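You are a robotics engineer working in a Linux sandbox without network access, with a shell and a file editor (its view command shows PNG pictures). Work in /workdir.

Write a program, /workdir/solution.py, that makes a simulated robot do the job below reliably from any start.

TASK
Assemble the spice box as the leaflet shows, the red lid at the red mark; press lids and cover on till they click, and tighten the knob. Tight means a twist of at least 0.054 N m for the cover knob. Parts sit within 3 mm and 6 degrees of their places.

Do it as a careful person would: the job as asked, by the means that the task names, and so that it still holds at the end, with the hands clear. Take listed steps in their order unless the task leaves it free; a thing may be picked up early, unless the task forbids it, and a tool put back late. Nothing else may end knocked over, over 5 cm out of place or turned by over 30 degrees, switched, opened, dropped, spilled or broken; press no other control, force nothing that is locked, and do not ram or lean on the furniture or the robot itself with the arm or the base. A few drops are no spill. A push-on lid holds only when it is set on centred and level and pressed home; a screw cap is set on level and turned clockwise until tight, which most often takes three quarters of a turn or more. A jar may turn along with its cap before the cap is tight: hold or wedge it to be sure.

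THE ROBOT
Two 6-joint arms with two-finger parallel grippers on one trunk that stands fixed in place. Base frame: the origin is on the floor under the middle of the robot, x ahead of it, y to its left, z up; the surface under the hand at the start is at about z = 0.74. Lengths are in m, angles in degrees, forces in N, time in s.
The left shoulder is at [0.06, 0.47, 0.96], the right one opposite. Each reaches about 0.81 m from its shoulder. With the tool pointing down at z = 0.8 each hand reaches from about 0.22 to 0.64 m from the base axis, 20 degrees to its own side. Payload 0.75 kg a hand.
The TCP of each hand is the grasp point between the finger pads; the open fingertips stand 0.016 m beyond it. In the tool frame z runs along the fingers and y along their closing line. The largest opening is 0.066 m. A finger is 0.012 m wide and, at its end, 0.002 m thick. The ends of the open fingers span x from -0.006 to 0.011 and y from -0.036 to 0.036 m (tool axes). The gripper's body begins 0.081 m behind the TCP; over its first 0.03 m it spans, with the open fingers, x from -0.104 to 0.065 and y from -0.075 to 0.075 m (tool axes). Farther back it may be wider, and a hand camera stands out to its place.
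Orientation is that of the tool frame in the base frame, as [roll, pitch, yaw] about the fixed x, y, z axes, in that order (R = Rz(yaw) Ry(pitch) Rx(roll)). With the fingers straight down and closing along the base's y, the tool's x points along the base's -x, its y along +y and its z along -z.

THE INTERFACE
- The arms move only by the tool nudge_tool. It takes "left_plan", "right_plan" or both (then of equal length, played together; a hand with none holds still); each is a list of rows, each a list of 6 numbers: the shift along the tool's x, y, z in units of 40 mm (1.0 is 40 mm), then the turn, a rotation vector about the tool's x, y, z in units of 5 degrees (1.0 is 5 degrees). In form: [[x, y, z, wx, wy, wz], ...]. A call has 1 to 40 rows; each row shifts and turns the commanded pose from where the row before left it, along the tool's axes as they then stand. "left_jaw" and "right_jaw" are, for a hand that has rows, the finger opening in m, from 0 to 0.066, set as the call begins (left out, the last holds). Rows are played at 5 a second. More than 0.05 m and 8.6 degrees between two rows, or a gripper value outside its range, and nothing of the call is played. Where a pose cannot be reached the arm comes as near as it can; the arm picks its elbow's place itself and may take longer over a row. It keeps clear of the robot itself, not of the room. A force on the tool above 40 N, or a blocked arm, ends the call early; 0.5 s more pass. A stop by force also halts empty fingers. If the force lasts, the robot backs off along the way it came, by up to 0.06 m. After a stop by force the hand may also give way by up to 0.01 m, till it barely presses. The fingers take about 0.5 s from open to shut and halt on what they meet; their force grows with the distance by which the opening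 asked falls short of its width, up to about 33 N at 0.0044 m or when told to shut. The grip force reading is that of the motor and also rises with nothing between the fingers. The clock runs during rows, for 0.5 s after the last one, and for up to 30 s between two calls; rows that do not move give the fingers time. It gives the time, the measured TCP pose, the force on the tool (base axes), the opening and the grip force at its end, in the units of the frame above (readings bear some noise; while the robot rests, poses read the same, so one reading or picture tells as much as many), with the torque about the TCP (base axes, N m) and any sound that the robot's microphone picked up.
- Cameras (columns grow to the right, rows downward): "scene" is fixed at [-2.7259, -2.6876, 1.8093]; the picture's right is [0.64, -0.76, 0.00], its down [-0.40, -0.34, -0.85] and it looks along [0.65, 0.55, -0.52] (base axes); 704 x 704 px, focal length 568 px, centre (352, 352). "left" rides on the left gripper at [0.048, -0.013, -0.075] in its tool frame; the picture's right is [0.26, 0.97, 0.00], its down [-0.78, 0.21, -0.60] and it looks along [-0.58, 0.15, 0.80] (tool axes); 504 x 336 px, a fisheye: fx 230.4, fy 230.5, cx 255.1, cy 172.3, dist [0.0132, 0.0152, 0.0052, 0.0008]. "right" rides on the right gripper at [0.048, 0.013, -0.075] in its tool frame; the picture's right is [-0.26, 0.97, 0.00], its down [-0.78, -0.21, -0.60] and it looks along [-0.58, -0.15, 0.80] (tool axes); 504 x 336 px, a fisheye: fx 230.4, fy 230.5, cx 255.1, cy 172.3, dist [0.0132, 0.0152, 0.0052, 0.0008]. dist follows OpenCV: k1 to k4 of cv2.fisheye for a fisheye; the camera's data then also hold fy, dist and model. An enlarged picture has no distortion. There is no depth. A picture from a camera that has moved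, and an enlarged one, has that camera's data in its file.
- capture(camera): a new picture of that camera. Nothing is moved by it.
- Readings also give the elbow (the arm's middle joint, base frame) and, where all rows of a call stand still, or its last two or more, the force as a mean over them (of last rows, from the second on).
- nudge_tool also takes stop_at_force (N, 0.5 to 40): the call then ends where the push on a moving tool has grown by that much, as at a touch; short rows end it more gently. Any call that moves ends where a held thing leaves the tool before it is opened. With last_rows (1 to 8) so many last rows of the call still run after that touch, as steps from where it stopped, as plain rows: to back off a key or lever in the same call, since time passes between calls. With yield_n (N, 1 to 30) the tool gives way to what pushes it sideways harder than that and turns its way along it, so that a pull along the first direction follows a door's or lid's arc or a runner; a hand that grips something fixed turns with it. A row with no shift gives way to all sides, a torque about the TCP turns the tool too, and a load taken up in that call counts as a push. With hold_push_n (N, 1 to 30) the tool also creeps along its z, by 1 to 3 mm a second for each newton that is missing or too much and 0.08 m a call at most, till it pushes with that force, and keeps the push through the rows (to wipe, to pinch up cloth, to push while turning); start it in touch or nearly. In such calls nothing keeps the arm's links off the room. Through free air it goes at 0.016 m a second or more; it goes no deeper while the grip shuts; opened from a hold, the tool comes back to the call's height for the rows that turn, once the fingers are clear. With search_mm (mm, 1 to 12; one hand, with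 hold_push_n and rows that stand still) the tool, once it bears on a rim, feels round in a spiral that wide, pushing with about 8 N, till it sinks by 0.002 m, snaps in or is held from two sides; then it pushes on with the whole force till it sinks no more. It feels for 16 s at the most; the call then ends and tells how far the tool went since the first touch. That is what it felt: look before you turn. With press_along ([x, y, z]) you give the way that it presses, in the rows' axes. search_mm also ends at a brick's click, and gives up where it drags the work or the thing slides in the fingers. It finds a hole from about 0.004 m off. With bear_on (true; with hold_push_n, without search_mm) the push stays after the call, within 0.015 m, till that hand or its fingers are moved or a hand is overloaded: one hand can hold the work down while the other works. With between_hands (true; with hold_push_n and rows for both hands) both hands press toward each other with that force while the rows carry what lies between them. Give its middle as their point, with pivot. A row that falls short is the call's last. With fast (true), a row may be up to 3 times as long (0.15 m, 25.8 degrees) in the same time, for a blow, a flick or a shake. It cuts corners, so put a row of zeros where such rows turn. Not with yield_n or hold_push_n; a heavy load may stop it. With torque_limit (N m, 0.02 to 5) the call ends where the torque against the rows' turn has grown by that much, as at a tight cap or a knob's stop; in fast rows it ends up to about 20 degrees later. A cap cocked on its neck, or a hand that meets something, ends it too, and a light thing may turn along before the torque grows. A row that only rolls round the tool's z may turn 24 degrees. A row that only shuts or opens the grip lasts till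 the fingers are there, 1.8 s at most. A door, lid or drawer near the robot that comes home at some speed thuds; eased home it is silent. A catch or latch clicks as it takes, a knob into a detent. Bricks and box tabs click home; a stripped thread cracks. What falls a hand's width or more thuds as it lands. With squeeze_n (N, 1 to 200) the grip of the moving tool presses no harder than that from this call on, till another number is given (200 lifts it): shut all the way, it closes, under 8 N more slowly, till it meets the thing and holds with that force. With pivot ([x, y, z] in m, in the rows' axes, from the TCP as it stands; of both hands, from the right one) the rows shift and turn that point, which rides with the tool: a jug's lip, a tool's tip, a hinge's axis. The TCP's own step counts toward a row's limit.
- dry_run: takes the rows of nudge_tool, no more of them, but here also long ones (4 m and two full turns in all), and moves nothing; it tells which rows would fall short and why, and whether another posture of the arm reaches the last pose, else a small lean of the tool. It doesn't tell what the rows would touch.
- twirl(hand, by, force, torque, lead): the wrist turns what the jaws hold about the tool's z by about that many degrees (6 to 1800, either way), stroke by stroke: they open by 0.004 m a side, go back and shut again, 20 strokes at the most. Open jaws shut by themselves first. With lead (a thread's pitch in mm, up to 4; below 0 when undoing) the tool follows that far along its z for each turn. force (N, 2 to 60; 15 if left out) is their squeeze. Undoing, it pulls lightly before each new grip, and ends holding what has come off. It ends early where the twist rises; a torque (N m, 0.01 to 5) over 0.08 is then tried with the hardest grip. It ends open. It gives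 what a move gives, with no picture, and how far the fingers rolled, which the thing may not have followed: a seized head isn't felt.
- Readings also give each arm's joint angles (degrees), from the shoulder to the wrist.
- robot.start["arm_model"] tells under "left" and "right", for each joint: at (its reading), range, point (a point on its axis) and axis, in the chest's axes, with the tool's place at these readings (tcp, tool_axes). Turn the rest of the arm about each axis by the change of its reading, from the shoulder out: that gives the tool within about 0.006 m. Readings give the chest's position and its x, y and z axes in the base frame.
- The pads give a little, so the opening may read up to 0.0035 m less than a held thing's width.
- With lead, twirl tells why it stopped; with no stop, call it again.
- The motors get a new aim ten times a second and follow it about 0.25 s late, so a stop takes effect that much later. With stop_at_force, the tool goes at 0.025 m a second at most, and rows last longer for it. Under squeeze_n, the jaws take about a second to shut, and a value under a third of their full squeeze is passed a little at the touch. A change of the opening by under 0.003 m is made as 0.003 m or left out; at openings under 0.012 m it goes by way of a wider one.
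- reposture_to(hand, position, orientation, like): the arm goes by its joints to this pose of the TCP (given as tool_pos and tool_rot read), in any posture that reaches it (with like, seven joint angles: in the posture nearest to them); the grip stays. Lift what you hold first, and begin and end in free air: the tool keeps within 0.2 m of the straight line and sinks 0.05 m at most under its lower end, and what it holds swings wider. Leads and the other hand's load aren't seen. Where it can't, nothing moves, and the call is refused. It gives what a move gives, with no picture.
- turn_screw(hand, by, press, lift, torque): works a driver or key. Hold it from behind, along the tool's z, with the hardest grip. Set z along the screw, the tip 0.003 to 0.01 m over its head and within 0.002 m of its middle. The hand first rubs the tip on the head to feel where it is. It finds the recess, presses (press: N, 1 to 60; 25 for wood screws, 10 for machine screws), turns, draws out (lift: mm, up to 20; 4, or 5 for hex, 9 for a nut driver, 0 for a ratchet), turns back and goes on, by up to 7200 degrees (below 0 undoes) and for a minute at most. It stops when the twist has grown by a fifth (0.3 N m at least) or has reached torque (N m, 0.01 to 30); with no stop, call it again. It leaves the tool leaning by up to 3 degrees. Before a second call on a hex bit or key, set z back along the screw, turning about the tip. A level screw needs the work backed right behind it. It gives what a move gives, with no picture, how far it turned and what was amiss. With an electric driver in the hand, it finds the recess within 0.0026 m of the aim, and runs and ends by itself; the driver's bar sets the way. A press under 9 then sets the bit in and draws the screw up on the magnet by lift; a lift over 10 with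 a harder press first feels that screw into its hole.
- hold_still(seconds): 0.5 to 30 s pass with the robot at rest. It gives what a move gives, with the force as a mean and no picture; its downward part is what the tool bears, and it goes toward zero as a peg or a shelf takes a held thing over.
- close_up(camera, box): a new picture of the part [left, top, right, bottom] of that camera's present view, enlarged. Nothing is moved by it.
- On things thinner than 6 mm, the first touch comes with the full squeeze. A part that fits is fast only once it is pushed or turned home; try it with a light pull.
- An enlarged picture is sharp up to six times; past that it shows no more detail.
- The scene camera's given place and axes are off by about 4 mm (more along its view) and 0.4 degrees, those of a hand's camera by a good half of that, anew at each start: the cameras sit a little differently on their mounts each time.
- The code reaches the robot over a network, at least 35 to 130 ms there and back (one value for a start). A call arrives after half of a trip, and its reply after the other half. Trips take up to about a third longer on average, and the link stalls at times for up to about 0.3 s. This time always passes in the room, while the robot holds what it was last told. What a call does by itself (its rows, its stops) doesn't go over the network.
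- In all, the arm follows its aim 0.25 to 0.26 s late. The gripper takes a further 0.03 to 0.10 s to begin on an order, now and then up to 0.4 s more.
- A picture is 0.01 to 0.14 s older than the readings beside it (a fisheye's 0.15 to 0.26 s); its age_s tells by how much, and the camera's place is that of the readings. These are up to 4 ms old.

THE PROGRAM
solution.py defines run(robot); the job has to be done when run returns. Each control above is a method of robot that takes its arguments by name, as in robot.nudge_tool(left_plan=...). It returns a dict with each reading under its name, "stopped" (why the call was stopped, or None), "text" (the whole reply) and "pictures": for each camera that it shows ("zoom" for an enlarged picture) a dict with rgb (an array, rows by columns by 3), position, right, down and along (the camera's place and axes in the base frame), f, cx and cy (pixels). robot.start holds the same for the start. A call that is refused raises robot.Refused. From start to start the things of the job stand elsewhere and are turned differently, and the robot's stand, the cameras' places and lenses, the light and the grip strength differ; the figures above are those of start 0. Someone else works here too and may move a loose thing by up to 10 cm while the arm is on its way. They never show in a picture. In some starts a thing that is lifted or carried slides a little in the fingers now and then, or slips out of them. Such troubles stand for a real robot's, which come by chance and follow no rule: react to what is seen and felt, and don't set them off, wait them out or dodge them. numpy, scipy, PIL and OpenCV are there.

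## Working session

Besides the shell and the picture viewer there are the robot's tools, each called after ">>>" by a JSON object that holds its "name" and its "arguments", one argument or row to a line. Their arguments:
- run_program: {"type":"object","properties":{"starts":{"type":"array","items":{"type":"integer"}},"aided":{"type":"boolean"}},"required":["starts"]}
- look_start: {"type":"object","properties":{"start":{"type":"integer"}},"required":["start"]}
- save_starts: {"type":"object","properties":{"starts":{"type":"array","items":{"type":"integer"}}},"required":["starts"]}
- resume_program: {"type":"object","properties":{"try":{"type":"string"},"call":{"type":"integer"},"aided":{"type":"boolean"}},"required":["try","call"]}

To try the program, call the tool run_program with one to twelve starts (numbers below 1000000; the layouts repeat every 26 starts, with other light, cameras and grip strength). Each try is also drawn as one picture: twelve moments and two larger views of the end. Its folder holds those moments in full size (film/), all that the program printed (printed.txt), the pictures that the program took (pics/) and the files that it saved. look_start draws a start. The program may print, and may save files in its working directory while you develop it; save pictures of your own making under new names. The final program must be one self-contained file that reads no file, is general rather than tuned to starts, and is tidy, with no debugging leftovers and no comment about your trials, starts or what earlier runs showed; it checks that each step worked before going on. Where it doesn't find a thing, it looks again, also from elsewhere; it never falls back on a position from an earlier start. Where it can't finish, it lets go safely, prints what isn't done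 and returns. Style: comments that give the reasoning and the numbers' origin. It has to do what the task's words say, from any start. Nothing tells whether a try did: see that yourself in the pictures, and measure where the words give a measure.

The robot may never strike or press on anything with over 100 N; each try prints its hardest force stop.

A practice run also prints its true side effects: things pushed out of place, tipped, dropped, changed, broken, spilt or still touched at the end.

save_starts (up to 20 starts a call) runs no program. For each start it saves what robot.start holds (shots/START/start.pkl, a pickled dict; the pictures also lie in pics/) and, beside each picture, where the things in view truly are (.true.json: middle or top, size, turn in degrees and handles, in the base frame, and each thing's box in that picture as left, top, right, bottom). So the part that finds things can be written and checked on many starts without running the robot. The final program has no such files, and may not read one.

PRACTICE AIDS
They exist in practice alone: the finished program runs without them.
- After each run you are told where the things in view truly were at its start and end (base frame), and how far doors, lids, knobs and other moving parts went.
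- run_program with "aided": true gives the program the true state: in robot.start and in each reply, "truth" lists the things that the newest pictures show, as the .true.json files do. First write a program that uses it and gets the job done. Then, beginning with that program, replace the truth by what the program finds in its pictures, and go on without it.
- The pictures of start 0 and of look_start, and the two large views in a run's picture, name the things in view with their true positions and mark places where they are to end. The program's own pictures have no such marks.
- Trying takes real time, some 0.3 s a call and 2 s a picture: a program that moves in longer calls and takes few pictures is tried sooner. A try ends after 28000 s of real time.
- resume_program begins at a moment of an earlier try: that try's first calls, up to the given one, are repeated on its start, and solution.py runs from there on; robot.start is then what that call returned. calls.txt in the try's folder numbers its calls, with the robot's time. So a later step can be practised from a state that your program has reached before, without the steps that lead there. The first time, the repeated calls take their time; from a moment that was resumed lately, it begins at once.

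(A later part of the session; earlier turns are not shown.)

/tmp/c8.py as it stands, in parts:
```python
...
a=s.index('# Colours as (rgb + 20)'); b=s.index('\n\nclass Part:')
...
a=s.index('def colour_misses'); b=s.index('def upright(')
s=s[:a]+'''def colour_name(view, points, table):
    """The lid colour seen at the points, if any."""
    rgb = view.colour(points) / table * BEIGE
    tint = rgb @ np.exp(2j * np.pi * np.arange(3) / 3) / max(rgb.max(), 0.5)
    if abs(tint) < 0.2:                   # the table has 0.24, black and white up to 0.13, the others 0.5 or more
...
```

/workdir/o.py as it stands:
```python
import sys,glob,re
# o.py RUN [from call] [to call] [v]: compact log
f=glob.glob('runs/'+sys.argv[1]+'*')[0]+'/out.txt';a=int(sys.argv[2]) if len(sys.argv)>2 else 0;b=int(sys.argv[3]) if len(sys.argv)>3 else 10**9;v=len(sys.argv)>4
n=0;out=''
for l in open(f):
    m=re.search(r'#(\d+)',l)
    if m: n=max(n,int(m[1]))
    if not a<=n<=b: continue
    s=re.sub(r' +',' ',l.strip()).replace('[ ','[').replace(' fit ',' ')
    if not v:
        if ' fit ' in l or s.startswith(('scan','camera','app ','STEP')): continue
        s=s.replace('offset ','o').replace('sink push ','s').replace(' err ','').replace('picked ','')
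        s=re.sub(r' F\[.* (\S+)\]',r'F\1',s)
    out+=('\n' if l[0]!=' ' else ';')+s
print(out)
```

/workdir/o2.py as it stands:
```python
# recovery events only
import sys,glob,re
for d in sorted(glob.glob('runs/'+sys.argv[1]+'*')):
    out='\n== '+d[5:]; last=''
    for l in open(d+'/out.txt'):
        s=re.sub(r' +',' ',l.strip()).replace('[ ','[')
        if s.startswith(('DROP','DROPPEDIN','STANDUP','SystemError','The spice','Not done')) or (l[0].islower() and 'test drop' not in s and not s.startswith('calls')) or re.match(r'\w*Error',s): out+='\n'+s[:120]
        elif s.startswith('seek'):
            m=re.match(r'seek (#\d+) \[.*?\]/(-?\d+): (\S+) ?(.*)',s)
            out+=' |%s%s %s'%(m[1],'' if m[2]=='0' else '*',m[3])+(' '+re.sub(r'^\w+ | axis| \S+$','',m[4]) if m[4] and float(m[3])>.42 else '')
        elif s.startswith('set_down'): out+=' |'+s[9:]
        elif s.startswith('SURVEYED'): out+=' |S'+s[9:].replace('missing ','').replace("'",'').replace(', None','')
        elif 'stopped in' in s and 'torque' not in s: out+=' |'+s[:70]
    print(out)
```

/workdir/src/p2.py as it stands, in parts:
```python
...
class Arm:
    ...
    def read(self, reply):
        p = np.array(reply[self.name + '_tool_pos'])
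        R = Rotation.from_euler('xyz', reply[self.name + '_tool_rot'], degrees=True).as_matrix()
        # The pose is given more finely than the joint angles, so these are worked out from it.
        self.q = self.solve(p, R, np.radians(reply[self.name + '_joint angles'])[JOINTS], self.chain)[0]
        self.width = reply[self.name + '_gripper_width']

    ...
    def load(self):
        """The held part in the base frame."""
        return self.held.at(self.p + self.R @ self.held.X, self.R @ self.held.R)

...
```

```bash
cd /workdir && ls runs | tail -8 && python3 o2.py 047 | head -40; for s in 78 79 82 85 89; do grep -a -i -E "torque|^h[0-9]| h[0-9]" runs/047_start$s/printed.txt | tail -3 | cut -c1-200; done; ls runs/047_start78 runs/047_start78/film
```

```text
044_start58
045_start58
046_start54
047_start78
047_start79
047_start82
047_start85
047_start89

== 047_start78 |S#74 []
outer cup 2: the cup is not to be seen where it was |S#161 [] |#189 stopped in row 6 (left hand): the held thing left the tool
outer cup 3: the cup left the fingers |S#229 []
The spice box is assembled.

== 047_start79 |S#76 []
The spice box is assembled.

== 047_start82 |S#89 [] |#219 stopped in row 9 (left hand): the held thing left the tool
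outer cup 6: the cup left the fingers |S#262 []
The spice box is assembled.

== 047_start85 |S#79 []
The spice box is assembled.

== 047_start89 |S#76 []
The spice box is assembled.
runs/047_start78:
calls.txt
film
film.png
fits.pkl
log.pkl
out.txt
pics
printed.txt
solution.py
state_0.pkl
state_115.pkl
state_117.pkl
state_161.pkl
state_180.pkl
state_189.pkl
state_229.pkl
state_248.pkl
state_268.pkl
state_294.pkl
state_312.pkl
state_332.pkl
state_355.pkl
state_374.pkl
state_393.pkl
state_422.pkl
state_445.pkl
state_467.pkl
state_488.pkl
state_512.pkl
state_562.pkl
state_74.pkl
state_97.pkl

runs/047_start78/film:
00_0s.png
01_38s.png
02_79s.png
03_112s.png
04_162s.png
05_233s.png
06_330s.png
07_461s.png
08_642s.png
09_753s.png
10_879s.png
11_988s.png
```

View /workdir/runs/047_start78/film.png

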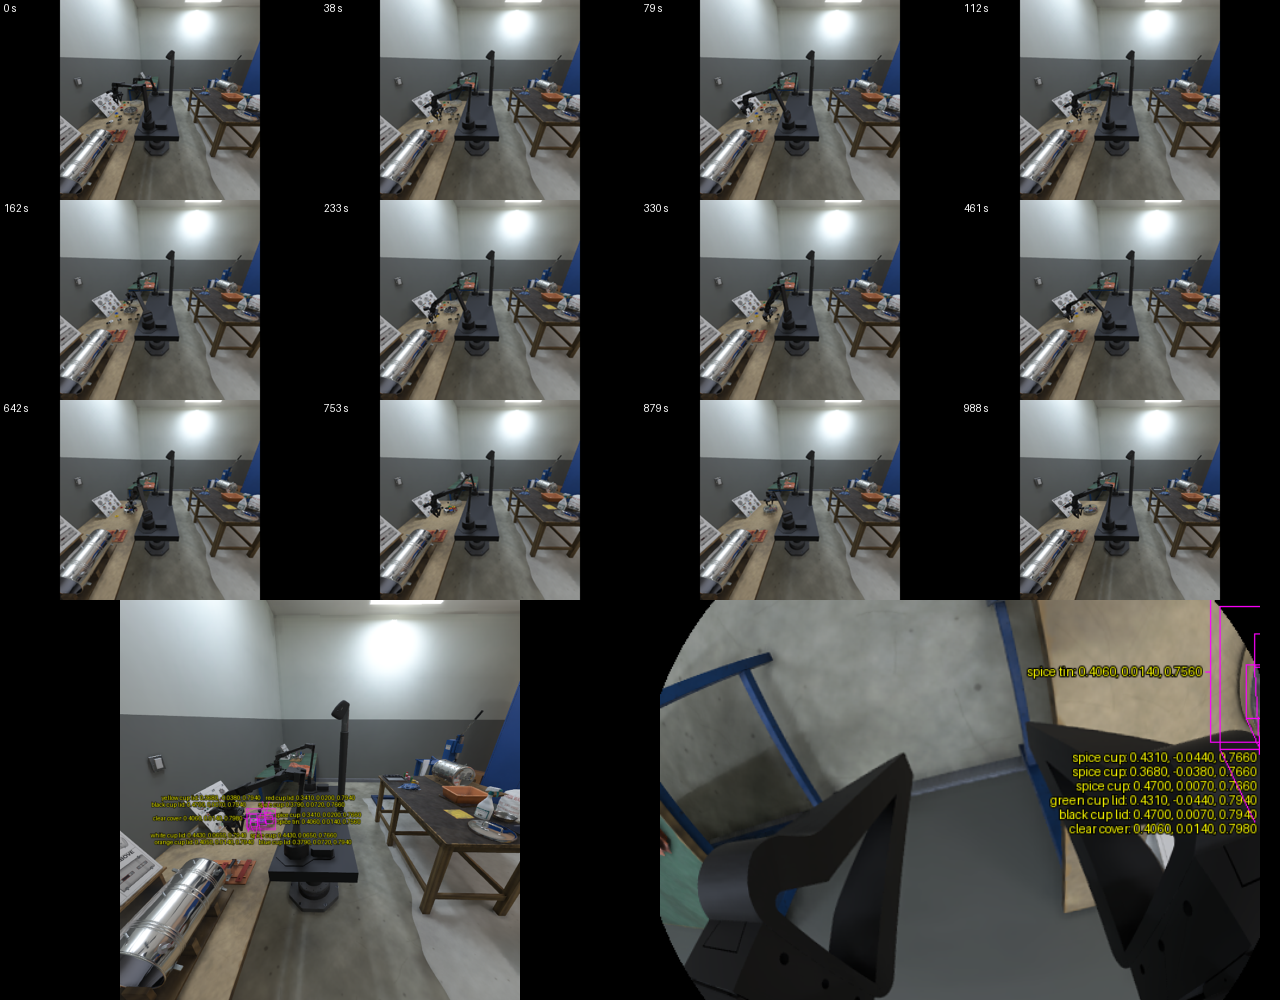

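```bash
cd /workdir && for s in 78 79 82 85 89; do echo == $s; python3 o.py 047_start$s | tail -4 | cut -c1-420; done; ls shots | tr '\n' ' '; ls runs/047_start78/pics | head -30; ls v | head -50
```

```text
== 78
PLAN #467 cover [385 -230] right c0.0 15/0;s0[-0.7 0.4 0.1]F5.5;w25.0 held [19.0 -0.4 69.3];o[-3.7 3.3 40.7];o[-1.2 -3.0 -0.2];o[0.8 -0.1 4.3];s8[0.8 0.4 -1.1]F9.8;s18[0.7 0.2 -1.2]F13.6;#484 heard: snap;s28[1.1 -0.0 -2.2]F19.5;s0[0.9 0.1 -1.1]F0.5;h19.8
PLAN #488 knob [544 -273] right c0.0 15/0;s0[-0.1 -1.1 0.2]F2.1;w28.3 held [8.4 -0.2 31.4];o[-2.5 -0.3 31.3];o[-0.1 0.3 4.1];s0[0.8 0.9 3.2]F5.2;o[0.3 0.9 3.0];s6[0.4 0.4 2.6]F7.9;o[0.4 0.5 2.5];s12[0.3 0.0 0.2]F10.9;o[0.5 -0.2 0.3];s0[0.5 -0.1 0.3]F6.3;h90.5;h91.0;h91.1;stroke h6.0 False J6 -160 w28.1 M0.06 d[-1.1 0.1 -0.4];stroke h5.1 False J6 -161 w28.3 M0.05 d[-0.6 -0.3 -2.9];stroke h4.2 False J6 -160 w28.3 M0.03
The spice box is assembled.
calls 563 cpu 97
== 79
PLAN #367 cover [405 -247] right c0.0 10/0;s0[0.0 1.0 0.1]F6.3;w24.8 held [14.4 0.1 69.6];o[-2.8 3.9 41.9];o[-1.6 -0.9 1.1];o[-1.2 -1.5 2.6];o[-0.6 -0.9 4.9];s8[0.1 0.0 -1.1]F8.5;#385 heard: snap;s18[0.7 -0.1 -1.7]F14.0;s0[0.6 -0.1 -0.8]F3.6;h20.3
PLAN #390 knob [605 -220] right c0.0 10/0;s0[-0.4 0.2 -0.2]F2.2;w28.4 held [7.5 -0.0 30.6];o[-3.3 3.5 31.8];o[-0.5 0.6 5.4];s0[-0.5 0.6 3.7]F5.6;o[-0.4 0.9 3.6];s6[0.6 1.4 2.5]F8.7;o[-0.2 0.7 3.5];s12[-0.6 0.1 1.7]F14.2;o[0.2 0.1 0.3];s0[0.2 0.0 0.3]F4.7;h90.5;h90.5;h91.2;stroke h6.1 False J6 160 w28.0 M0.08 d[-0.3 -0.7 -2.8];stroke h5.2 False J6 161 w28.4 M0.07 d[-1.0 -1.1 -3.2];stroke h4.3 False J6 161 w28.4 M0.04 
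The spice box is assembled.
calls 462 cpu 75
== 82
PLAN #440 cover [406 -188] right c0.5 25/-20;s0[-0.3 1.0 0.1]F4.6;w25.2 held [29.3 -0.1 66.5];o[-5.4 5.8 49.5];o[-2.0 -1.2 1.8];o[1.0 0.3 3.0];s8[0.2 0.6 -0.8]F7.3;#456 heard: snap;s18[0.9 0.7 -1.7]F13.4;s0[0.9 0.6 -0.8]F1.8;h20.2
PLAN #460 knob [701 -160] right c1.6 40/0;s0[0.3 0.9 1.9]F2.5;w27.8 held [20.2 -0.4 29.4];o[-2.0 -0.9 28.0];o[-1.5 -5.2 1.2];o[0.7 -1.9 2.4];o[-2.1 -0.3 3.1];o[0.3 -0.9 4.3];s0[0.4 -0.0 0.1]F3.4;o[0.9 -0.0 0.3];s0[1.0 0.1 0.2]F7.1;h90.1;h90.0;h90.2;stroke h5.1 False J6 -160 w28.3 M0.07 d[0.8 0.2 0.2];stroke h4.2 False J6 -159 w28.4 M0.05 d[1.0 -0.2 -1.2];stroke h3.3 False J6 -160 w28.2 M0.07 d[-0.6 0.1 -2.1];stroke h
The spice box is assembled.
calls 535 cpu 87
== 85
PLAN #348 cover [399 -233] right c0.0 10/0;s0[-0.5 0.6 0.3]F3.6;w25.1 held [13.3 -0.3 70.7];o[-2.3 5.4 39.5];o[-1.1 -0.9 1.7];o[0.2 -1.0 3.6];s8[0.3 -0.2 -1.1]F7.1;s18[0.4 -0.1 -1.2]F12.6;#365 heard: snap;s28[0.6 -0.3 -2.3]F17.3;s0[0.6 -0.3 -1.3]F2.5;h19.5
PLAN #369 knob [688 -276] right c0.4 25/0;s0[-1.7 0.2 -1.2]F1.7;w28.3 held [8.8 -0.3 29.9];o[-0.2 2.9 26.8];o[0.5 1.7 2.9];o[-1.6 0.4 1.0];o[0.4 -0.4 3.1];s0[0.2 0.6 1.5]F3.1;o[0.5 0.9 1.4];s0[0.3 0.9 0.5]F1.8;h90.5;h90.1;h90.6;stroke h5.5 False J6 -160 w28.3 M0.05 d[0.0 -0.3 -2.4];stroke h4.7 False J6 -161 w28.3 M0.10 d[-0.6 -0.1 -2.0];stroke h3.8 False J6 -161 w28.3 M0.06 d[-0.3 -0.1 -2.5];stroke h2.9 False J6 -161
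The spice box is assembled.
calls 440 cpu 73
== 89
PLAN #374 cover [416 -230] right c0.0 15/0;s0[-0.6 0.8 -0.1]F3.8;w25.1 held [19.5 -0.6 69.6];o[-6.3 -0.8 40.0];o[-1.8 -1.6 2.1];o[-0.1 -0.6 4.1];s8[0.6 -0.0 -0.4]F6.3;s18[1.0 0.7 -1.4]F12.8;s28[0.8 0.5 -1.6]F17.7;#392 heard: snap;s38[1.1 0.7 -2.4]F23.3;s0[1.0 0.5 -1.2]F5.7;h20.2
PLAN #397 knob [576 -160] right c0.1 15/0;s0[0.0 1.4 0.7]F1.1;w28.1 held [9.6 -0.1 31.4];o[-2.0 -4.2 22.9];o[-1.2 -1.5 6.1];o[0.9 0.1 4.5];s0[0.7 1.2 3.1]F8.7;o[0.4 1.3 3.0];s6[0.5 1.3 0.7]F7.0;o[0.7 1.1 0.4];s0[0.8 1.0 0.4]F7.6;h91.3;h90.1;h90.6;stroke h5.5 False J6 -159 w28.1 M0.06 d[-0.7 1.7 1.3];stroke h4.6 False J6 -160 w28.4 M0.06 d[1.6 0.7 -0.6];stroke h3.7 False J6 -161 w28.4 M0.06 d[0.1 1.6 -2.0];stroke h2.8
The spice box is assembled.
calls 471 cpu 75
0 1 10 11 12 2 26 28 29 3 30 31 32 33 34 35 36 37 38 4 5 53 54 55 56 57 58 59 6 60 7 8 9 000_left.json
000_left.png
000_right.json
000_right.png
000_scene.json
000_scene.png
003_zoom.json
003_zoom.png
005_zoom.json
005_zoom.png
008_right.json
008_right.png
009_zoom.json
009_zoom.png
011_zoom.json
011_zoom.png
012_right.json
012_right.png
013_zoom.json
013_zoom.png
016_right.json
016_right.png
017_zoom.json
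017_zoom.png
020_right.json
020_right.png
021_zoom.json
021_zoom.png
024_right.json
024_right.png
a.jpg
a.png
b.jpg
b.png
c.png
p1.txt
p2.txt
```

```bash
cd /workdir && for s in 78 79 82 85 89; do echo == $s; python3 o.py 047_start$s | grep knob | tail -1 | rev | cut -c1-170 | rev; done
python3 - <<'EOF'
# Warp the leaflet out of wide pictures of several layouts, to compare them.
import json,glob,numpy as np,cv2
from PIL import Image
d=json.load(open('runs/047_start78/pics/008_right.json')); print(d)
print(open('shots/0/pics/000_scene.true.json').read()[:600] if glob.glob('shots/0/pics/000_scene.true.json') else glob.glob('shots/0/*'))
EOF
ls pics | head
```

```text
== 78
== 79
== 82
== 85
== 89
{'position': [0.341, -0.1458, 0.9952], 'right': [-0.5623, 0.8267, 0.0215], 'down': [0.633, 0.4135, 0.6545], 'along': [0.5321, 0.3816, -0.7557], 'f': 230.4, 'cx': 255.1, 'cy': 172.3, 'fy': 230.5, 'dist': [0.0132, 0.0152, 0.0052, 0.0008], 'model': 'fisheye', 'age_s': 0.222}
{"time_s": 0.0, "things": [{"name": "spice tin", "centre": [0.406, 0.014, 0.756], "size": [0.211, 0.211, 0.032], "yaw": -91.0, "tilt": 0, "foot_top_z": [0.74, 0.772], "box": [332, 171, 358, 179]}, {"name": "spice cup", "centre": [0.331, 0.172, 0.762], "size": [0.049, 0.049, 0.045], "yaw": 104.0, "tilt": 0, "foot_top_z": [0.74, 0.785]}, {"name": "spice cup", "centre": [0.476, 0.222, 0.762], "size": [0.049, 0.049, 0.045], "yaw": 6.0, "tilt": 0, "foot_top_z": [0.74, 0.785], "box": [327, 166, 333, 174]}, {"name": "spice cup", "centre": [0.561, 0.364, 0.762], "size": [0.049, 0.049, 0.045], "yaw": -bash: rev: command not found
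bash: rev: command not found
bash: rev: command not found
bash: rev: command not found
bash: rev: command not found
bash: rev: command not found
bash: rev: command not found
bash: rev: command not found
bash: rev: command not found
bash: rev: command not found
```

```bash
cd /workdir && for s in 78 79 82 85 89; do echo == $s; python3 o.py 047_start$s | grep knob | tail -1 | python3 -c "import sys; print(sys.stdin.read()[-190:])"; done
python3 - <<'EOF'
import json,glob,numpy as np,cv2
from PIL import Image
import clean as C
tiles=[]
for run in ['047_start78','047_start79','047_start82','047_start85','047_start89','042_start57','042_start60','042_start62','042_start64']:
    best=None
    for f in glob.glob(f'runs/{run}/pics/*_right.json')+glob.glob(f'runs/{run}/pics/*_left.json'):
        d=json.load(open(f)); t=np.array(d['position']); a=np.array(d['along'])
        X=np.array([0.85,0.0,0.9]); v=X-t
        s=np.dot(v,a)/np.linalg.norm(v)-0.5*np.linalg.norm(v)
        if best is None or s>best[0]: best=(s,f)
    im=cv2.imread(best[1].replace('.json','.png'))[::-1,::-1]
    tiles.append(im)
M=np.vstack([np.hstack(tiles[i:i+3]) for i in (0,3,6)])
cv2.imwrite('v/a.jpg',M)
EOF
```

```text
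== 78
sked;stroke h0.6 True J6 -86 w28.3 M-0.11 d[-0.7 0.3 -1.1];#558 stopped in row 4 (left hand): the torque grew by the amount asked;stroke h0.6 True J6 157 w28.3 M-0.14 d[-0.8 0.9 -0.3];h84.4

== 79
ked;stroke h0.8 True J6 86 w28.4 M-0.16 d[-6.1 2.7 -3.7];#457 stopped in row 3 (right hand): the torque grew by the amount asked;stroke h0.8 True J6 -157 w28.0 M-0.01 d[-1.8 1.1 -0.7];h84.5

== 82
sked;stroke h0.0 True J6 -87 w28.1 M-0.12 d[-0.2 1.4 -1.1];#530 stopped in row 3 (left hand): the torque grew by the amount asked;stroke h0.0 True J6 158 w28.3 M-0.06 d[-1.0 1.5 -1.0];h84.3

== 85
ked;stroke h0.2 True J6 -86 w28.3 M-0.15 d[-0.8 -0.2 -2.0];#435 stopped in row 4 (left hand): the torque grew by the amount asked;stroke h0.2 True J6 158 w28.3 M-0.16 d[0.0 -1.2 -1.2];h84.2

== 89
ked;stroke h0.1 True J6 -88 w28.1 M-0.14 d[-0.4 1.0 -2.0];#466 stopped in row 3 (left hand): the torque grew by the amount asked;stroke h0.1 True J6 159 w28.1 M-0.09 d[-0.1 -2.0 -2.2];h84.3
```

View /workdir/v/a.jpg

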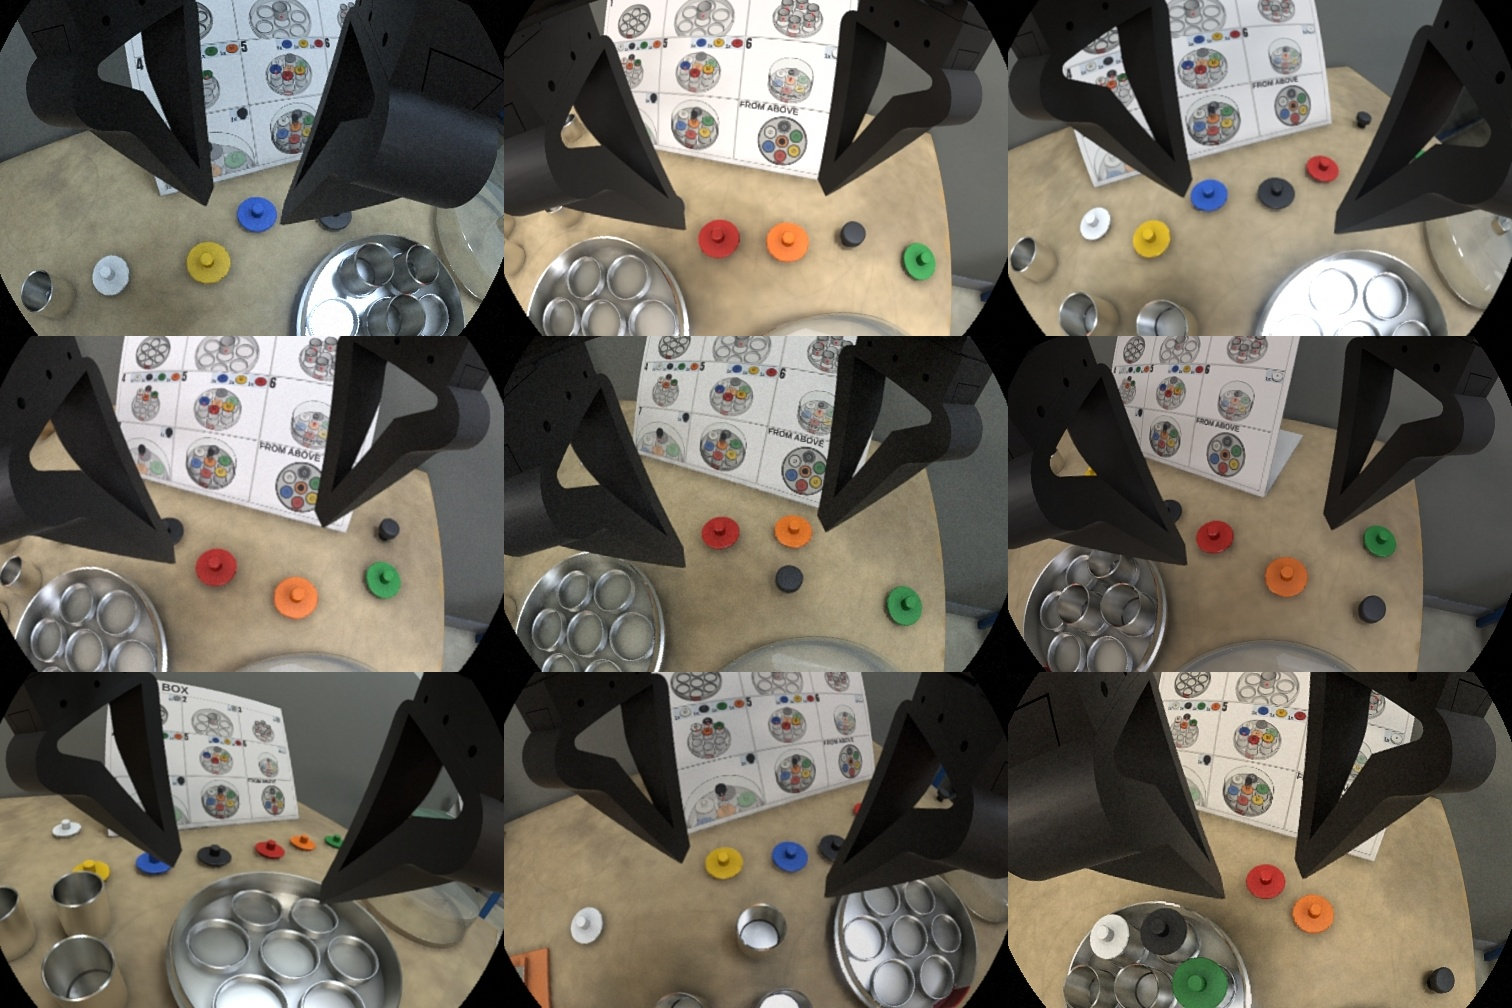

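```bash
cd /workdir && cp clean.py solution.py && cp clean.py final_v1.py && grep -n -i -E "truth|open\(|pickle|np\.load|import |start [0-9]|trial|earlier run" solution.py; python3 -c "import solution"; md5sum solution.py
```

```text
10:import copy
11:from collections import Counter, namedtuple
12:from functools import partial
13:from itertools import cycle
15:import cv2
16:import numpy as np
17:from numpy.linalg import norm
18:from scipy.ndimage import gaussian_filter1d, maximum_filter, shift as shifted
19:from scipy.optimize import least_squares
20:from scipy.spatial import Delaunay
21:from scipy.spatial.transform import Rotation
bc8cb5e3165fa3a5fa3d3a7d7b502bbc  solution.py
```

>>> {"name": "run_program", "arguments": {
  "starts": [14,15,16,17,18],
  "aided": false
}}

```text
start 14: the program ran to its end; ended at 846 s after 463 calls; force stops 0; side effects: none; picture: runs/048_start14/film.png
truly, at the start (base frame, m): spice tin middle [0.398, -0.053, 0.756], turned -86.0 degrees; spice cup middle [0.395, 0.155, 0.762], turned -13.0 degrees; spice cup middle [0.324, 0.238, 0.762], turned -114.0 degrees; spice cup middle [0.333, 0.317, 0.762], turned 171.0 degrees; spice cup middle [0.472, 0.123, 0.762], turned -171.0 degrees; spice cup middle [0.482, 0.219, 0.762], turned -126.0 degrees; spice cup middle [0.455, 0.322, 0.762], turned -139.0 degrees; spice cup middle [0.607, 0.284, 0.762], turned -127.0 degrees; red cup lid middle [0.629, -0.117, 0.751], turned -72.0 degrees; yellow cup lid middle [0.549, 0.111, 0.751], turned -74.0 degrees; green cup lid middle [0.579, -0.269, 0.751], turned -90.0 degrees; black cup lid middle [0.644, -0.034, 0.751], turned -67.0 degrees; white cup lid middle [0.639, 0.192, 0.751], turned -60.0 degrees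; blue cup lid middle [0.639, 0.062, 0.751], turned -125.0 degrees; orange cup lid middle [0.633, -0.193, 0.751], turned -94.0 degrees; clear cover middle [0.41, -0.313, 0.777], turned 4.0 degrees
truly, at the end (base frame, m): spice tin middle [0.396, -0.06, 0.756], turned -90.0 degrees; spice cup middle [0.427, -0.115, 0.766], turned -61.0 degrees; spice cup middle [0.428, -0.004, 0.766], turned -141.0 degrees; spice cup middle [0.363, -0.004, 0.766], turned 139.0 degrees; spice cup middle [0.395, -0.06, 0.766], turned 167.0 degrees; spice cup middle [0.363, -0.115, 0.766], turned -141.0 degrees; spice cup middle [0.331, -0.059, 0.766], turned -174.0 degrees; spice cup middle [0.459, -0.059, 0.766], turned -163.0 degrees; red cup lid middle [0.331, -0.059, 0.794], turned -72.0 degrees; yellow cup lid middle [0.363, -0.115, 0.794], turned -103.0 degrees; green cup lid middle [0.427, -0.115, 0.794], turned -73.0 degrees; black cup lid middle [0.459, -0.059, 0.794], turned -92.0 degrees; white cup lid middle [0.428, -0.004, 0.794], turned -92.0 degrees; blue cup lid middle [0.363, -0.004, 0.794], turned 179.0 degrees; orange cup lid middle [0.395, -0.06, 0.794], turned -76.0 degrees; clear cover middle [0.396, -0.06, 0.798], turned 25.0 degrees
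The spice box is assembled.

start 15: the program ran to its end; ended at 830 s after 452 calls; force stops 0; side effects: none; picture: runs/048_start15/film.png
truly, at the start (base frame, m): spice tin middle [0.404, -0.047, 0.756], turned -96.0 degrees; spice cup middle [0.533, 0.146, 0.762], turned -87.0 degrees; spice cup middle [0.338, 0.132, 0.762], turned 18.0 degrees; spice cup middle [0.455, 0.152, 0.762], turned -170.0 degrees; spice cup middle [0.58, 0.271, 0.762], turned -90.0 degrees; spice cup middle [0.359, 0.293, 0.762], turned 40.0 degrees; spice cup middle [0.486, 0.339, 0.762], turned 25.0 degrees; spice cup middle [0.453, 0.233, 0.762], turned -155.0 degrees; red cup lid middle [0.564, -0.113, 0.751], turned -80.0 degrees; yellow cup lid middle [0.623, 0.173, 0.751], turned 118.0 degrees; green cup lid middle [0.68, -0.311, 0.751], turned -44.0 degrees; black cup lid middle [0.62, -0.029, 0.751], turned -104.0 degrees; white cup lid middle [0.666, 0.273, 0.751], turned -170.0 degrees; blue cup lid middle [0.604, 0.058, 0.751], turned -158.0 degrees; orange cup lid middle [0.608, -0.223, 0.751], turned -72.0 degrees; clear cover middle [0.421, -0.293, 0.777], turned -86.0 degrees
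truly, at the end (base frame, m): spice tin middle [0.399, -0.047, 0.756], turned -103.0 degrees; spice cup middle [0.418, -0.108, 0.766], turned -126.0 degrees; spice cup middle [0.399, -0.048, 0.766], turned 9.0 degrees; spice cup middle [0.356, -0.094, 0.766], turned 173.0 degrees; spice cup middle [0.461, -0.061, 0.766], turned -124.0 degrees; spice cup middle [0.336, -0.034, 0.766], turned 14.0 degrees; spice cup middle [0.38, 0.013, 0.766], turned -29.0 degrees; spice cup middle [0.442, 0.0, 0.766], turned 161.0 degrees; red cup lid middle [0.336, -0.034, 0.794], turned -67.0 degrees; yellow cup lid middle [0.356, -0.094, 0.794], turned 78.0 degrees; green cup lid middle [0.418, -0.108, 0.794], turned -21.0 degrees; black cup lid middle [0.461, -0.061, 0.794], turned -125.0 degrees; white cup lid middle [0.442, 0.0, 0.794], turned 152.0 degrees; blue cup lid middle [0.38, 0.013, 0.794], turned 178.0 degrees; orange cup lid middle [0.399, -0.048, 0.794], turned -53.0 degrees; clear cover middle [0.399, -0.047, 0.798], turned -69.0 degrees
The spice box is assembled.

start 16: the program ran to its end; ended at 861 s after 454 calls; force stops 0; side effects: none; picture: runs/048_start16/film.png
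truly, at the start (base frame, m): spice tin middle [0.395, -0.04, 0.756], turned -90.0 degrees; spice cup middle [0.288, 0.136, 0.762], turned 147.0 degrees; spice cup middle [0.527, 0.288, 0.762], turned 99.0 degrees; spice cup middle [0.321, 0.297, 0.762], turned -84.0 degrees; spice cup middle [0.684, 0.257, 0.762], turned 55.0 degrees; spice cup middle [0.388, 0.195, 0.762], turned 93.0 degrees; spice cup middle [0.436, 0.292, 0.762], turned -67.0 degrees; spice cup middle [0.374, 0.116, 0.762], turned 105.0 degrees; red cup lid middle [0.554, -0.142, 0.751], turned -93.0 degrees; yellow cup lid middle [0.468, 0.157, 0.751], turned -59.0 degrees; black cup lid middle [0.557, -0.04, 0.751], turned -121.0 degrees; blue cup lid middle [0.582, 0.044, 0.751], turned -80.0 degrees; orange cup lid middle [0.59, -0.242, 0.751], turned -112.0 degrees; clear cover middle [0.385, -0.301, 0.777], turned -99.0 degrees; drum handle middle [0.395, 0.47, 0.778], turned -90.0 degrees; long rubber pad middle [0.335, 0.47, 0.757], turned -90.0 degrees
truly, at the end (base frame, m): spice tin middle [0.393, -0.039, 0.756], turned -92.0 degrees; spice cup middle [0.423, -0.096, 0.766], turned 140.0 degrees; spice cup middle [0.457, -0.042, 0.766], turned 67.0 degrees; spice cup middle [0.329, -0.037, 0.766], turned -101.0 degrees; spice cup middle [0.363, 0.017, 0.766], turned 17.0 degrees; spice cup middle [0.359, -0.093, 0.766], turned 102.0 degrees; spice cup middle [0.427, 0.015, 0.766], turned -113.0 degrees; spice cup middle [0.393, -0.039, 0.766], turned 96.0 degrees; red cup lid middle [0.329, -0.037, 0.794], turned -70.0 degrees; yellow cup lid middle [0.359, -0.093, 0.794], turned -84.0 degrees; green cup lid middle [0.423, -0.096, 0.794], turned 31.0 degrees; black cup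 lid middle [0.457, -0.042, 0.794], turned -118.0 degrees; white cup lid middle [0.427, 0.015, 0.794], turned -116.0 degrees; blue cup lid middle [0.363, 0.017, 0.794], turned -119.0 degrees; orange cup lid middle [0.393, -0.039, 0.794], turned -84.0 degrees; clear cover middle [0.393, -0.039, 0.798], turned -76.0 degrees
The spice box is assembled.

start 17: the program ran to its end; ended at 921 s after 525 calls; force stops 0; side effects: none; picture: runs/048_start17/film.png
truly, at the start (base frame, m): spice tin middle [0.424, 0.066, 0.756], turned -92.0 degrees; spice cup middle [0.355, 0.218, 0.762], turned 83.0 degrees; spice cup middle [0.641, 0.422, 0.762], turned 101.0 degrees; spice cup middle [0.313, 0.31, 0.762], turned 153.0 degrees; spice cup middle [0.439, 0.226, 0.762], turned 28.0 degrees; spice cup middle [0.526, 0.216, 0.762], turned 180.0 degrees; spice cup middle [0.42, 0.362, 0.762], turned -41.0 degrees; spice cup middle [0.535, 0.32, 0.762], turned 148.0 degrees; red cup lid middle [0.589, -0.05, 0.751], turned -88.0 degrees; yellow cup lid middle [0.598, 0.222, 0.751], turned -92.0 degrees; green cup lid middle [0.699, -0.177, 0.751], turned 30.0 degrees; black cup lid middle [0.591, 0.033, 0.751], turned -101.0 degrees; white cup lid middle [0.637, 0.306, 0.751], turned 115.0 degrees; blue cup lid middle [0.612, 0.115, 0.751], turned 69.0 degrees; orange cup lid middle [0.578, -0.221, 0.751], turned 83.0 degrees; clear cover middle [0.381, -0.186, 0.777], turned -97.0 degrees
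truly, at the end (base frame, m): spice tin middle [0.422, 0.065, 0.756], turned -95.0 degrees; spice cup middle [0.451, 0.007, 0.766], turned 74.0 degrees; spice cup middle [0.394, 0.123, 0.766], turned 48.0 degrees; spice cup middle [0.386, 0.012, 0.766], turned 127.0 degrees; spice cup middle [0.486, 0.06, 0.766], turned 19.0 degrees; spice cup middle [0.422, 0.065, 0.766], turned 128.0 degrees; spice cup middle [0.358, 0.069, 0.766], turned -82.0 degrees; spice cup middle [0.458, 0.118, 0.766], turned 91.0 degrees; red cup lid middle [0.358, 0.069, 0.794], turned -69.0 degrees; yellow cup lid middle [0.386, 0.012, 0.794], turned -125.0 degrees; green cup lid middle [0.451, 0.007, 0.794], turned 34.0 degrees; black cup lid middle [0.486, 0.06, 0.794], turned -110.0 degrees; white cup lid middle [0.458, 0.118, 0.794], turned 86.0 degrees; blue cup lid middle [0.394, 0.123, 0.794], turned 53.0 degrees; orange cup lid middle [0.422, 0.065, 0.794], turned 110.0 degrees; clear cover middle [0.422, 0.065, 0.798], turned -55.0 degrees
the centre cup: the cup is not to be seen where it was
The spice box is assembled.

start 18: the program ran to its end; ended at 1012 s after 577 calls; force stops 0; side effects: none; picture: runs/048_start18/film.png
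truly, at the start (base frame, m): spice tin middle [0.434, -0.063, 0.756], turned -97.0 degrees; spice cup middle [0.381, 0.134, 0.762], turned -87.0 degrees; spice cup middle [0.309, 0.201, 0.762], turned -11.0 degrees; spice cup middle [0.314, 0.319, 0.762], turned -31.0 degrees; spice cup middle [0.502, 0.117, 0.762], turned 25.0 degrees; spice cup middle [0.405, 0.205, 0.762], turned 98.0 degrees; spice cup middle [0.452, 0.332, 0.762], turned 180.0 degrees; spice cup middle [0.624, 0.115, 0.762], turned 147.0 degrees; red cup lid middle [0.608, -0.113, 0.751], turned -85.0 degrees; yellow cup lid middle [0.71, 0.215, 0.751], turned 12.0 degrees; green cup lid middle [0.549, -0.254, 0.751], turned -105.0 degrees; black cup lid middle [0.641, -0.028, 0.751], turned -95.0 degrees; white cup lid middle [0.505, 0.2, 0.751], turned 2.0 degrees; blue cup lid middle [0.605, 0.04, 0.751], turned -90.0 degrees; orange cup lid middle [0.636, -0.204, 0.751], turned -47.0 degrees; clear cover middle [0.378, -0.306, 0.777], turned 180.0 degrees
truly, at the end (base frame, m): spice tin middle [0.432, -0.065, 0.756], turned -102.0 degrees; spice cup middle [0.452, -0.126, 0.766], turned -83.0 degrees; spice cup middle [0.369, -0.052, 0.766], turned -26.0 degrees; spice cup middle [0.411, -0.005, 0.766], turned -66.0 degrees; spice cup middle [0.432, -0.065, 0.766], turned 3.0 degrees; spice cup middle [0.389, -0.113, 0.766], turned 101.0 degrees; spice cup middle [0.474, -0.017, 0.766], turned 146.0 degrees; spice cup middle [0.494, -0.078, 0.766], turned 136.0 degrees; red cup lid middle [0.369, -0.052, 0.794], turned -71.0 degrees; yellow cup lid middle [0.389, -0.113, 0.794], turned -30.0 degrees; green cup lid middle [0.452, -0.126, 0.794], turned -91.0 degrees; black cup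 lid middle [0.494, -0.078, 0.794], turned -73.0 degrees; white cup lid middle [0.474, -0.017, 0.794], turned -19.0 degrees; blue cup lid middle [0.411, -0.005, 0.794], turned -109.0 degrees; orange cup lid middle [0.432, -0.065, 0.794], turned -29.0 degrees; clear cover middle [0.432, -0.065, 0.798], turned -166.0 degrees
outer cup 3: the cup is not to be seen where it was
outer cup 4: the cup is not to be seen where it was
The spice box is assembled.
```

```bash
cd /workdir && md5sum solution.py && cat > endpics.py <<'EOF'
import sys,glob,cv2,numpy as np
tiles=[]
for run in sys.argv[1:]:
    f=sorted(glob.glob(f'runs/{run}/pics/*_zoom.png'))[-1]
    im=cv2.resize(cv2.imread(f),(500,500))[::-1,::-1].copy()
    cv2.putText(im,run,(5,20),0,0.7,(0,255,255),2); tiles.append(im)
while len(tiles)%3: tiles.append(np.zeros_like(tiles[0]))
cv2.imwrite('v/a.jpg',np.vstack([np.hstack(tiles[i:i+3]) for i in range(0,len(tiles),3)]))
EOF
python3 endpics.py 048_start14 048_start15 048_start16 048_start17 048_start18; for s in 14 15 16 17 18; do echo == $s; grep -a -c -i snap runs/048_start$s/calls.txt; grep -a -i "torque" runs/048_start$s/calls.txt | tail -2 | cut -c1-260; done; tail -3 runs/048_start14/calls.txt | cut -c1-300
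```

```text
bc8cb5e3165fa3a5fa3d3a7d7b502bbc  solution.py
== 14
0
== 15
0
== 16
0
== 17
0
== 18
0
461 841.0 s nudge_tool
462 841.1 s close_up
463 846.3 s nudge_tool
```

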